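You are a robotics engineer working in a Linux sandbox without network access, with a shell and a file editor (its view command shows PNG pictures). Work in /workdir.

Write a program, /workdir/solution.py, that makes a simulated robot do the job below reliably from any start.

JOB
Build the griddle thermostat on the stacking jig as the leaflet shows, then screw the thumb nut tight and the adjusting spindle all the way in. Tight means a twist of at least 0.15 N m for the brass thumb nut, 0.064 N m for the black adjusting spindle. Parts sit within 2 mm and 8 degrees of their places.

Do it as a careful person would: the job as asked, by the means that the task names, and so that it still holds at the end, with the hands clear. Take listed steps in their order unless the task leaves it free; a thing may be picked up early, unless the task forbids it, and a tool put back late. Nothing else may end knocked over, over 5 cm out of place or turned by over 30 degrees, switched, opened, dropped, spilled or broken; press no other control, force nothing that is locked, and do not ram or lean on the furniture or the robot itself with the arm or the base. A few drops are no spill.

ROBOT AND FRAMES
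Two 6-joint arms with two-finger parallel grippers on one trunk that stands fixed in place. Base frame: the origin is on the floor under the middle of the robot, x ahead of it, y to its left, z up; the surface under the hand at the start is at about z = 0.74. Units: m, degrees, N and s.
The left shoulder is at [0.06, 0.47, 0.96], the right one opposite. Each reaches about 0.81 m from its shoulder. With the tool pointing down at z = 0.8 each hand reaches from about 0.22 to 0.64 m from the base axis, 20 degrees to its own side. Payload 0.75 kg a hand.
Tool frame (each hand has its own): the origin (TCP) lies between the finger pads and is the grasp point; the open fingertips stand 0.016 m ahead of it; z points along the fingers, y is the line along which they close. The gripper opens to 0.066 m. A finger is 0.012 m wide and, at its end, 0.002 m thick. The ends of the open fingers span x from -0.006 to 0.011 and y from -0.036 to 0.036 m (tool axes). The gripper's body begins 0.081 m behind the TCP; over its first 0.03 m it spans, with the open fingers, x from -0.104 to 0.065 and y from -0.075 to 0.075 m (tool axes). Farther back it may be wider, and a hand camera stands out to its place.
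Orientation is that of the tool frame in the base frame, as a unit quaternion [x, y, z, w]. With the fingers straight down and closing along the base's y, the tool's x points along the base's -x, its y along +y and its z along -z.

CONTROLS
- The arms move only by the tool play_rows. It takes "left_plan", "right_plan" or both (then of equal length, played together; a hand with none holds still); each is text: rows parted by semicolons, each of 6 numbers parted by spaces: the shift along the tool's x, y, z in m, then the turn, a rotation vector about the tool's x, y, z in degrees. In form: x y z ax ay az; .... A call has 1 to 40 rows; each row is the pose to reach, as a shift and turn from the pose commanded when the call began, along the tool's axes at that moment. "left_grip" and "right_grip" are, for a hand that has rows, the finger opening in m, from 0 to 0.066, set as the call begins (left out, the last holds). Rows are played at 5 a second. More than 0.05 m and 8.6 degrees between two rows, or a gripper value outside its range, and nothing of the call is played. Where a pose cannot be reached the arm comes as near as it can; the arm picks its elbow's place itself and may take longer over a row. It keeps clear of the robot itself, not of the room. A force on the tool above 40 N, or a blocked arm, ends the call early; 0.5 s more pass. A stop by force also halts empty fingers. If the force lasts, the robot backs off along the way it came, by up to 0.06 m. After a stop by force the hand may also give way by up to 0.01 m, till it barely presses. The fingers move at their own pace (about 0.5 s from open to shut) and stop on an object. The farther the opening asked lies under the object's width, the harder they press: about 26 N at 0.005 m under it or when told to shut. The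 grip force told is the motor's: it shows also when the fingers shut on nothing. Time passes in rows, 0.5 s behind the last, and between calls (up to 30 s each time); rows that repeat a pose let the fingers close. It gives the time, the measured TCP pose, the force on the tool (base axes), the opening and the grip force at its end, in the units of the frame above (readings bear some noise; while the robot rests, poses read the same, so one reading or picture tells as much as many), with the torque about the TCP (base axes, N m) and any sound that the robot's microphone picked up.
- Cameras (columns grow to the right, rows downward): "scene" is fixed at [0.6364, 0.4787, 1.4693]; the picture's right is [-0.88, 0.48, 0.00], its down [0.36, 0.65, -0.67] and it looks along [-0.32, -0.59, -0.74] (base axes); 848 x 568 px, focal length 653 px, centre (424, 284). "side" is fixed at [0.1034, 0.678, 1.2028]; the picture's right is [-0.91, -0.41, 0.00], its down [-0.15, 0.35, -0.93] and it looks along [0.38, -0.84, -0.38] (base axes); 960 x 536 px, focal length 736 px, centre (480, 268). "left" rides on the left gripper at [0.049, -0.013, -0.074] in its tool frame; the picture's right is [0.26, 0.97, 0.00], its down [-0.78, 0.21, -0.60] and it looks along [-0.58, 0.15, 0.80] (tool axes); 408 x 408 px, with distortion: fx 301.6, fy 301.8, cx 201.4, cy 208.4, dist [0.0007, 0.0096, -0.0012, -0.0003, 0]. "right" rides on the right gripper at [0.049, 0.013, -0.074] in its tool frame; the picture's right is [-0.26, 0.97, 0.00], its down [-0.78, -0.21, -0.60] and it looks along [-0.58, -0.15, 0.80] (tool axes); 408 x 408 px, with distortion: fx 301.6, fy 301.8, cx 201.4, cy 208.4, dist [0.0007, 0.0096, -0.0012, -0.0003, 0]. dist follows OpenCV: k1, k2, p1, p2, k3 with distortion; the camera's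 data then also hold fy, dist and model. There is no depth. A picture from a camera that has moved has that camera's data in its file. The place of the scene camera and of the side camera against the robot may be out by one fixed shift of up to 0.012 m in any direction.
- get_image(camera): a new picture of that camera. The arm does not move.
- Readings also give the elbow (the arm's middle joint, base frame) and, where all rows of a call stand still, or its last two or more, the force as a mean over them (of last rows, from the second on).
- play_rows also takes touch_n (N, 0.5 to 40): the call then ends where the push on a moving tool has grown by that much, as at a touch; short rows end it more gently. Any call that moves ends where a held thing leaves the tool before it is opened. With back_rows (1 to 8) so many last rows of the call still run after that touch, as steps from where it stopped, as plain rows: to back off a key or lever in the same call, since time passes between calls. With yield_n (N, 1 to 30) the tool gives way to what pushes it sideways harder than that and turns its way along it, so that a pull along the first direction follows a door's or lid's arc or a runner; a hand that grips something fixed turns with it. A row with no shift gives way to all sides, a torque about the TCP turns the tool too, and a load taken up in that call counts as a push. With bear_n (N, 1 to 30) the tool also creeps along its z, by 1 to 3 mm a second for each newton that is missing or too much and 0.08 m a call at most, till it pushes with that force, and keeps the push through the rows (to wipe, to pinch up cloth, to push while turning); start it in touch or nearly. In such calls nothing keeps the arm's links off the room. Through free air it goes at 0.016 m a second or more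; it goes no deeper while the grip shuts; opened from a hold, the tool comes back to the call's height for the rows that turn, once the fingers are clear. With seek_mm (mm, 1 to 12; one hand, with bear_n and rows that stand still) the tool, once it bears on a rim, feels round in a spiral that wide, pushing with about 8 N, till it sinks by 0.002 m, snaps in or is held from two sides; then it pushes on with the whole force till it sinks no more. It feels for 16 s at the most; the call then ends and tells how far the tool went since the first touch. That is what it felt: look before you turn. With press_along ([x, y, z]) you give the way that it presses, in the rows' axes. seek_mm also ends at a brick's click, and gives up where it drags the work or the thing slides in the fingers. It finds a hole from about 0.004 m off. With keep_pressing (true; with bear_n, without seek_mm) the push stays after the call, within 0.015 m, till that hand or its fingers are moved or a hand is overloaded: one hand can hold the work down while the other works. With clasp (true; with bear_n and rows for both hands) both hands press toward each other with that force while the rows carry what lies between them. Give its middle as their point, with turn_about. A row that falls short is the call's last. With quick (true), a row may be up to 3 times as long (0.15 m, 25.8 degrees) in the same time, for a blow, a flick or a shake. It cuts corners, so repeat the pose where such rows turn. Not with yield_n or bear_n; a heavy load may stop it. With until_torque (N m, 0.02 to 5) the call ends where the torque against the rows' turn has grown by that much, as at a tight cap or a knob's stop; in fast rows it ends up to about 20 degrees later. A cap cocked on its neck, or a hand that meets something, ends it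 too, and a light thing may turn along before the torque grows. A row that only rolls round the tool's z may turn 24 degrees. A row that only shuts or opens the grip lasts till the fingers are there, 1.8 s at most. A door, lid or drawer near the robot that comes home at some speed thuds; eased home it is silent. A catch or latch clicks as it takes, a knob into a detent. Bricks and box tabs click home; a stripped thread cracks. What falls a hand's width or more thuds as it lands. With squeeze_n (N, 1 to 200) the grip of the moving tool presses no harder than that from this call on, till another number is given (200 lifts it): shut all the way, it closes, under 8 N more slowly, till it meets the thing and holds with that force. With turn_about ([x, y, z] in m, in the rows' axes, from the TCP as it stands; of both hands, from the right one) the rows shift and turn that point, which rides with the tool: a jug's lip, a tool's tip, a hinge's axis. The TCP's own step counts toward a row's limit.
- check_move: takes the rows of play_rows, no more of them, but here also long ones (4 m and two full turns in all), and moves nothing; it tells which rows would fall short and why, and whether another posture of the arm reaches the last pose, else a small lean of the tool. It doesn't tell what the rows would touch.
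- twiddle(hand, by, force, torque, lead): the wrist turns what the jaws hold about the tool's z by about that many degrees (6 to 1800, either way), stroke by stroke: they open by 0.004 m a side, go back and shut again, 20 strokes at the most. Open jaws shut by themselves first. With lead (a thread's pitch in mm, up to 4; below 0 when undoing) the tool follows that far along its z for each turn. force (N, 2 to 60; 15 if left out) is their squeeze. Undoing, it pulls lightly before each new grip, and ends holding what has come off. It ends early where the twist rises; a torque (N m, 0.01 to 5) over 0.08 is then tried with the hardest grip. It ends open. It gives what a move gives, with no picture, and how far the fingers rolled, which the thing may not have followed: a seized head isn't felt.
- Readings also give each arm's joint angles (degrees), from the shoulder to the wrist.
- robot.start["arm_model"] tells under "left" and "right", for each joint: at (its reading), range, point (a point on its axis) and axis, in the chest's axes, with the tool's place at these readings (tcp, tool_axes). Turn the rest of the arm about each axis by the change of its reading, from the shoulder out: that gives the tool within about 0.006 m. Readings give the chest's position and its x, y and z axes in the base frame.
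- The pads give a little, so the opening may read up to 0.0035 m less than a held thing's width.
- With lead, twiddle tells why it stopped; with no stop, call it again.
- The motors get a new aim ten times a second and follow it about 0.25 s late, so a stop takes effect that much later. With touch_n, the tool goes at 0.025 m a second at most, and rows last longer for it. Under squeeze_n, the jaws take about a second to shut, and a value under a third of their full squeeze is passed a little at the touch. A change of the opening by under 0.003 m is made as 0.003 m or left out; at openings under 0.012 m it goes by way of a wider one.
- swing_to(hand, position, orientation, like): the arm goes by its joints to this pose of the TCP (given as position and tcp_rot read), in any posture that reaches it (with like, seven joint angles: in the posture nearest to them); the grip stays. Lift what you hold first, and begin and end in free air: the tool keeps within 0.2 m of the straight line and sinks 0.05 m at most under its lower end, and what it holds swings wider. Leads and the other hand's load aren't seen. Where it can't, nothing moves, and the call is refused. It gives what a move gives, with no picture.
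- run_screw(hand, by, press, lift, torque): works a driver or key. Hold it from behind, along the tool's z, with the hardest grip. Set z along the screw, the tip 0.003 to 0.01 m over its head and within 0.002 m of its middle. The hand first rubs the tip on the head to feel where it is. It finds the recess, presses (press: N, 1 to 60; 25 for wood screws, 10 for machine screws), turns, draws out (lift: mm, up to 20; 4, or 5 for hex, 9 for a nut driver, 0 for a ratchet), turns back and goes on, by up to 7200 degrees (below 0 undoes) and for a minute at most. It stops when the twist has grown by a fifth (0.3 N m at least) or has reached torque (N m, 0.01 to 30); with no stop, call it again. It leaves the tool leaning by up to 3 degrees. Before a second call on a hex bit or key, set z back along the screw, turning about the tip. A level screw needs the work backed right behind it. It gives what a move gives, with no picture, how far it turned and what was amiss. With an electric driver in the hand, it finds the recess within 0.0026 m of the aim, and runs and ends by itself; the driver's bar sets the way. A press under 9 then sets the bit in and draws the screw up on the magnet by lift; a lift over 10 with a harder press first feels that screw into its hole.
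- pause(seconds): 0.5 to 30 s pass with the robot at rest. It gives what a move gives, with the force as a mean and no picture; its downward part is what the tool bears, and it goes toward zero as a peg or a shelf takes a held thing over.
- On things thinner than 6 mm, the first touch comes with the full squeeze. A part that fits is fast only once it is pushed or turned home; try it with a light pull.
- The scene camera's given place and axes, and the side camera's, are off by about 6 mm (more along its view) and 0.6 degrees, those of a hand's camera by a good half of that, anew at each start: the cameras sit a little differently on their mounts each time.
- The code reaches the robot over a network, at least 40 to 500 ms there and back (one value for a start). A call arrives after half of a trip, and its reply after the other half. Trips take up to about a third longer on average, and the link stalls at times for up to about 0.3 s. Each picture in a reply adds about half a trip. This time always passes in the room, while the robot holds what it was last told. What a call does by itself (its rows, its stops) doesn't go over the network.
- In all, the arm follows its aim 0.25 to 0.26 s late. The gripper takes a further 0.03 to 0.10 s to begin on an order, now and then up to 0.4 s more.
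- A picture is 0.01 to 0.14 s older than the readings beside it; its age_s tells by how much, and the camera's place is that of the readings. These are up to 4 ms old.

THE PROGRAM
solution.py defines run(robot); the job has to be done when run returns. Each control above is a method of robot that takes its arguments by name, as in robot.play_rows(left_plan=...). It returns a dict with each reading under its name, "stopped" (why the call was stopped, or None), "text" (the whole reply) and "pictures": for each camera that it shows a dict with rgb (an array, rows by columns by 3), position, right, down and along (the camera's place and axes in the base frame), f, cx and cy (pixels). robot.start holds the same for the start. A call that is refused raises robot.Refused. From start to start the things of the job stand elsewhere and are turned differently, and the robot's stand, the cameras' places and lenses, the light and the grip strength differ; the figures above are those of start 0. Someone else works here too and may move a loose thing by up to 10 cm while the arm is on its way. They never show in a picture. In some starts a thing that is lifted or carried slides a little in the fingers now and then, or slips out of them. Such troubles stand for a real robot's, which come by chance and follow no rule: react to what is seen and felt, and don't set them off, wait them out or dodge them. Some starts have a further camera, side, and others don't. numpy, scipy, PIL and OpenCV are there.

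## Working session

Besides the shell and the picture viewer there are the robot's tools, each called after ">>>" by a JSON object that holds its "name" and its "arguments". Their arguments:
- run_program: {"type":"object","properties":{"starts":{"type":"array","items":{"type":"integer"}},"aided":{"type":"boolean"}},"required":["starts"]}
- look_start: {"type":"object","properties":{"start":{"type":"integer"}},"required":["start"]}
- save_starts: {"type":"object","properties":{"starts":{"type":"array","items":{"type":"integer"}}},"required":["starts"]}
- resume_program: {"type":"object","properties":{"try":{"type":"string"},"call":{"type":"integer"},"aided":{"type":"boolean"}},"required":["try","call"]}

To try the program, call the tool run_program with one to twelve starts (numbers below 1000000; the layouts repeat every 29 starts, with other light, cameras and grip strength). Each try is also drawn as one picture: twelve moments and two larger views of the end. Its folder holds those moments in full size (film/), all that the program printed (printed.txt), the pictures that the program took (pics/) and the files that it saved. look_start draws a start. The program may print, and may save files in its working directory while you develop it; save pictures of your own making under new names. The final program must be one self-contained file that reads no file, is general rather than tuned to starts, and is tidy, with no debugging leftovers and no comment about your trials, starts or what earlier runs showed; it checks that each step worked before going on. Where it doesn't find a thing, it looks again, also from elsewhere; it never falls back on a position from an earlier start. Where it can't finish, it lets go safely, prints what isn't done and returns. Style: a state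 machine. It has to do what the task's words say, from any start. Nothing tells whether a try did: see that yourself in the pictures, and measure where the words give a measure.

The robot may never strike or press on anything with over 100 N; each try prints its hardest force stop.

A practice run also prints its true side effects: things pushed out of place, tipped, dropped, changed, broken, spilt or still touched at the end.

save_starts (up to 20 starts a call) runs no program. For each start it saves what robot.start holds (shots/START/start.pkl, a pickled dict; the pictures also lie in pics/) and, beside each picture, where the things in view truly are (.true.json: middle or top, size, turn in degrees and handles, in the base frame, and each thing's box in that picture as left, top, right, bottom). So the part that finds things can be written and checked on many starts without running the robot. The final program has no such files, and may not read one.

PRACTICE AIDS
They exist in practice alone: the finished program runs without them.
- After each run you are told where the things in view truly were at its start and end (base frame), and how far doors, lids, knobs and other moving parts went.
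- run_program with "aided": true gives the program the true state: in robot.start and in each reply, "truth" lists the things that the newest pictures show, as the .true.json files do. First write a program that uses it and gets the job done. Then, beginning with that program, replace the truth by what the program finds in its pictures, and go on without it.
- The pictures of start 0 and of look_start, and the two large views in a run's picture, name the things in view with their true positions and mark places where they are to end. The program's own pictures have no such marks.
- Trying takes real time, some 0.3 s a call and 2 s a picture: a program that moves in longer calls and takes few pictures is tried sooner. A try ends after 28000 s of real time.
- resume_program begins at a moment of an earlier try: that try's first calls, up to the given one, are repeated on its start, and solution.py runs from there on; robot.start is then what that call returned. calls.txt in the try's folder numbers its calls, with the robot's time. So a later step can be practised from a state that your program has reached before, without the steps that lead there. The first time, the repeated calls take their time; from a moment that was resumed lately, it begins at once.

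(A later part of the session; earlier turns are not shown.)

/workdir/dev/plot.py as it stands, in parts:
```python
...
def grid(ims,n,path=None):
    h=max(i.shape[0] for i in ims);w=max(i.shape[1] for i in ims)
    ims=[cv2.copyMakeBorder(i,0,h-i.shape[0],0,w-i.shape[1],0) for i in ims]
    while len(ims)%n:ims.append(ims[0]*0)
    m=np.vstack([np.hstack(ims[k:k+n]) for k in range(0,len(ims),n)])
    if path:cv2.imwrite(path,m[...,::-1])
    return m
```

>>> {"name": "run_program", "arguments": {"starts": [0,6], "aided": true}}

```text
start 0: the program ran to its end; ended at 336 s after 249 calls; force stops 0; side effects: none; picture: runs/008_start0/film.png
truly, at the start (base frame, m): stud bracket middle [0.36, -0.109, 0.762], turned -14.0 degrees; grey bimetal strip middle [0.43, 0.177, 0.762], turned -90.0 degrees; brown ceramic tube middle [0.395, -0.013, 0.753], turned -175.0 degrees; white ceramic ring middle [0.549, -0.11, 0.744], turned 30.0 degrees; brass contact spring middle [0.472, 0.184, 0.762], turned -90.0 degrees; white ceramic ring middle [0.366, -0.159, 0.744], turned 169.0 degrees; copper contact spring middle [0.319, 0.043, 0.746], turned 100.0 degrees; white ceramic ring middle [0.384, -0.309, 0.744], turned -8.0 degrees; steel top bridge middle [0.456, -0.235, 0.763], turned -88.0 degrees; brass thumb nut middle [0.587, -0.242, 0.746], turned -34.0 degrees; black adjusting spindle middle [0.528, 0.043, 0.749], turned 97.0 degrees; leaflet middle [0.712, 0.025, 0.873], turned -89.0 degrees
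truly, at the end (base frame, m): stud bracket middle [0.36, -0.109, 0.762], turned -14.0 degrees; grey bimetal strip middle [0.43, 0.177, 0.762], turned -90.0 degrees; brown ceramic tube middle [0.395, -0.013, 0.753], turned -175.0 degrees; white ceramic ring middle [0.549, -0.11, 0.744], turned 30.0 degrees; brass contact spring middle [0.472, 0.184, 0.762], turned -90.0 degrees; white ceramic ring middle [0.366, -0.159, 0.744], turned 169.0 degrees; copper contact spring middle [0.319, 0.043, 0.746], turned 100.0 degrees; white ceramic ring middle [0.384, -0.309, 0.744], turned -8.0 degrees; steel top bridge middle [0.456, -0.235, 0.763], turned -88.0 degrees; brass thumb nut middle [0.587, -0.242, 0.746], turned -34.0 degrees; black adjusting spindle middle [0.528, 0.043, 0.749], turned 97.0 degrees; leaflet middle [0.712, 0.025, 0.873], turned -89.0 degrees
167.85292863845825

start 6: the program ran to its end; ended at 358 s after 253 calls; force stops 0; side effects: none; picture: runs/008_start6/film.png
truly, at the start (base frame, m): stud bracket middle [0.568, -0.101, 0.762], turned 95.0 degrees; grey bimetal strip middle [0.43, 0.127, 0.762], turned -90.0 degrees; brown ceramic tube middle [0.454, -0.381, 0.753], turned 21.0 degrees; white ceramic ring middle [0.364, -0.01, 0.744], turned -166.0 degrees; brass contact spring middle [0.468, 0.134, 0.762], turned -87.0 degrees; white ceramic ring middle [0.417, -0.062, 0.744], turned 135.0 degrees; copper contact spring middle [0.367, 0.059, 0.746], turned 66.0 degrees; white ceramic ring middle [0.327, -0.101, 0.744], turned 176.0 degrees; steel top bridge middle [0.473, -0.267, 0.763], turned -80.0 degrees; brass thumb nut middle [0.392, -0.19, 0.746], turned 60.0 degrees; black adjusting spindle middle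 [0.427, -0.169, 0.752], turned -22.0 degrees
truly, at the end (base frame, m): stud bracket middle [0.568, -0.101, 0.762], turned 95.0 degrees; grey bimetal strip middle [0.43, 0.127, 0.762], turned -90.0 degrees; brown ceramic tube middle [0.454, -0.381, 0.753], turned 21.0 degrees; white ceramic ring middle [0.364, -0.01, 0.744], turned -166.0 degrees; brass contact spring middle [0.468, 0.134, 0.762], turned -87.0 degrees; white ceramic ring middle [0.417, -0.062, 0.744], turned 135.0 degrees; copper contact spring middle [0.367, 0.059, 0.746], turned 66.0 degrees; white ceramic ring middle [0.327, -0.101, 0.744], turned 176.0 degrees; steel top bridge middle [0.473, -0.267, 0.763], turned -80.0 degrees; brass thumb nut middle [0.392, -0.19, 0.746], turned 60.0 degrees; black adjusting spindle middle [0.427, -0.169, 0.752], turned -22.0 degrees; leaflet middle [0.743, -0.08, 0.873], turned -99.0 degrees
178.79686212539673
```

```bash
cd /workdir; cat > /tmp/a.py <<'E'
import pickle,numpy as np,glob,sys,cv2
sys.path.insert(0,'dev');from kin import *;from plot import *
L=pickle.load(open('runs/008_start0/log.pkl','rb'))
print([(i,l['tag'][:8],l['h'][0]) for i,l in enumerate(L)])
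def lab(i):
    im=L[i]['pic']['rgb'].copy();cv2.putText(im,str(i),(5,25),0,0.8,(255,255,0),2);return im
grid([lab(i) for i in range(0,20)],5,'v/a.png')
grid([lab(i) for i in range(20,60,2)],5,'v/b.png')
E
python3 /tmp/a.py
```

```text
[(0, 'jig', 'r'), (1, 'jig', 'r'), (2, 'jig', 'r'), (3, 'jig', 'r'), (4, 'jig', 'r'), (5, 'jig', 'r'), (6, 'jig', 'r'), (7, 'jig', 'r'), (8, 'jig', 'r'), (9, 'jig', 'r'), (10, 'stud bra', 'r'), (11, 'stud bra', 'r'), (12, 'stud bra', 'r'), (13, 'stud bra', 'r'), (14, 'stud bra', 'r'), (15, 'stud bra', 'r'), (16, 'stud bra', 'r'), (17, 'stud bra', 'r'), (18, 'steel to', 'r'), (19, 'steel to', 'r'), (20, 'steel to', 'r'), (21, 'steel to', 'r'), (22, 'steel to', 'r'), (23, 'steel to', 'r'), (24, 'steel to', 'r'), (25, 'steel to', 'r'), (26, 'brass th', 'r'), (27, 'brass th', 'r'), (28, 'brass th', 'r'), (29, 'brown ce', 'r'), (30, 'brown ce', 'r'), (31, 'brown ce', 'r'), (32, 'brown ce', 'r'), (33, 'white ce', 'r'), (34, 'white ce', 'r'), (35, 'white ce', 'r'), (36, 'rack', 'l'), (37, 'rack', 'l'), (38, 'rack', 'l'), (39, 'rack', 'l'), (40, 'rack', 'l'), (41, 'rack', 'l'), (42, 'rack', 'l'), (43, 'rack', 'l'), (44, 'rack', 'l'), (45, 'rack', 'l'), (46, 'copper c', 'l'), (47, 'copper c', 'l'), (48, 'copper c', 'l'), (49, 'copper c', 'l'), (50, 'copper c', 'l'), (51, 'copper c', 'l'), (52, 'black ad', 'l'), (53, 'black ad', 'l'), (54, 'black ad', 'l'), (55, 'jig', 'l'), (56, 'jig', 'l'), (57, 'jig', 'l'), (58, 'jig', 'l')]
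```

View /workdir/v/a.png

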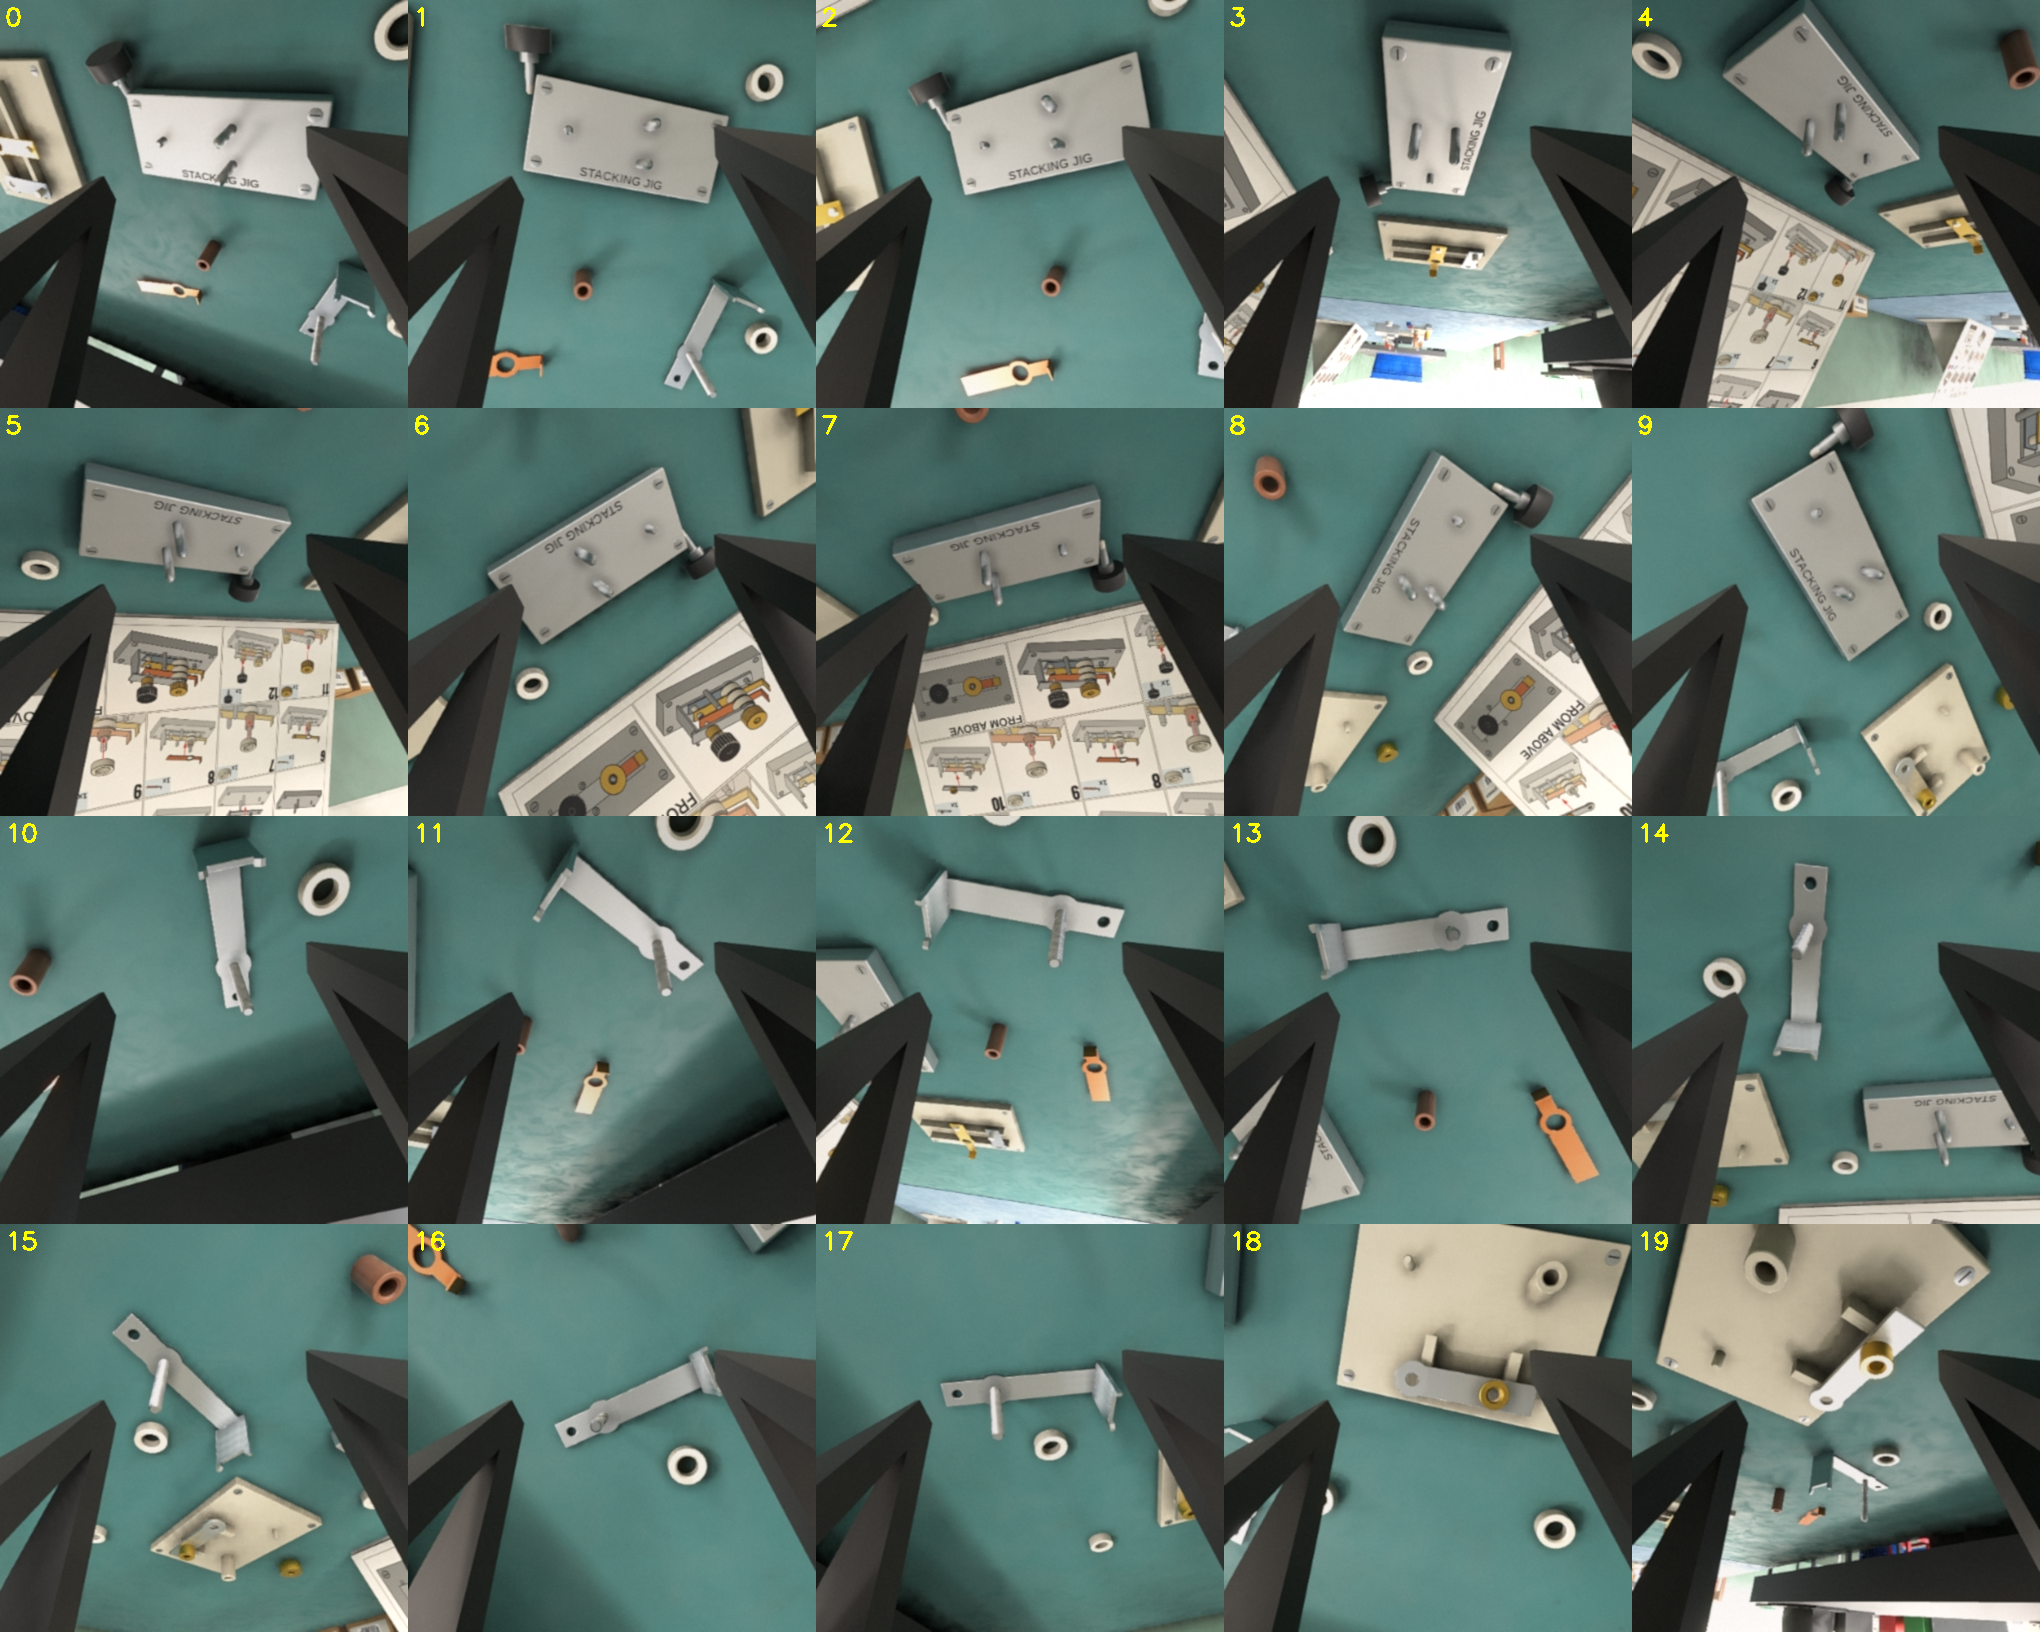

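View /workdir/v/b.png

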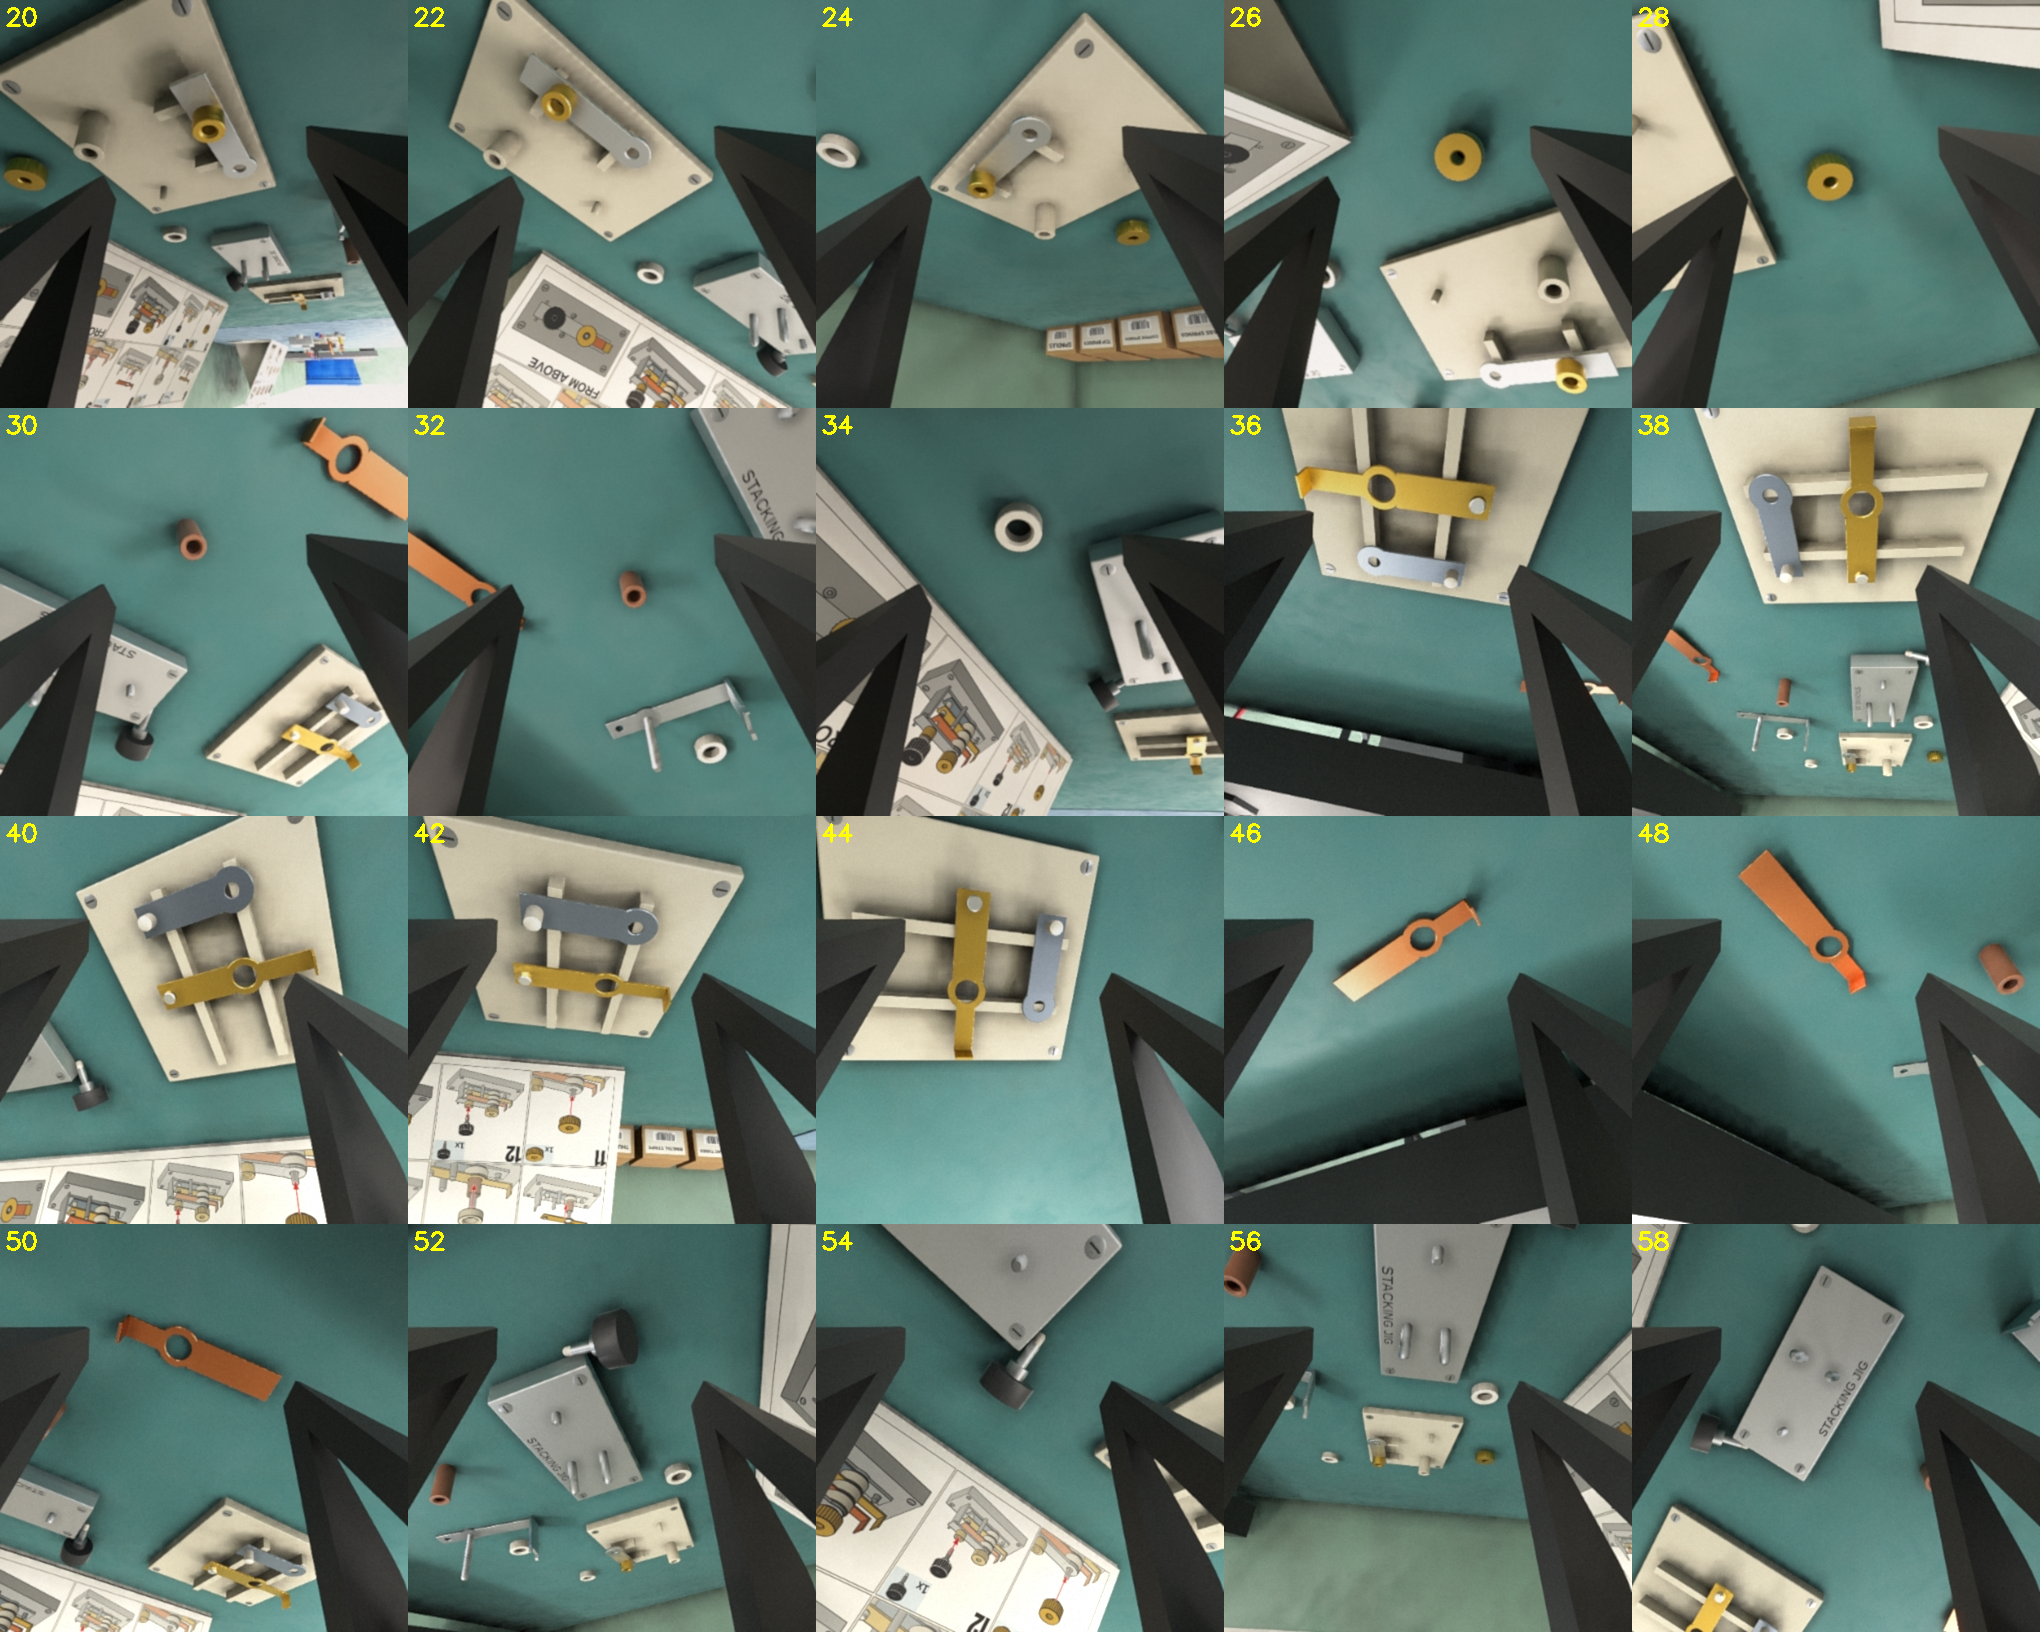

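```bash
cd /workdir; cat > /tmp/a.py <<'E'
import pickle,numpy as np,glob,sys,cv2
sys.path.insert(0,'dev');from kin import *;from plot import *
L=pickle.load(open('runs/008_start0/log.pkl','rb'))
def crop(i,x,y,w=170,s=3):
    im=L[i]['pic']['rgb'];x=int(np.clip(x-w//2,0,408-w));y=int(np.clip(y-w//2,0,408-w))
    return cv2.resize(im[y:y+w,x:x+w],None,fx=s,fy=s,interpolation=cv2.INTER_CUBIC)
grid([crop(12,150,100),crop(12,260,100),crop(5,190,130),crop(52,180,120),crop(19,230,130),crop(42,180,120),crop(34,200,120,85,6),crop(30,192,130,85,6),crop(56,190,110),crop(28,197,180,85,6),crop(10,220,80),crop(48,190,110)],4,'v/a.png')
E
python3 /tmp/a.py
```

```text
(no output)
```

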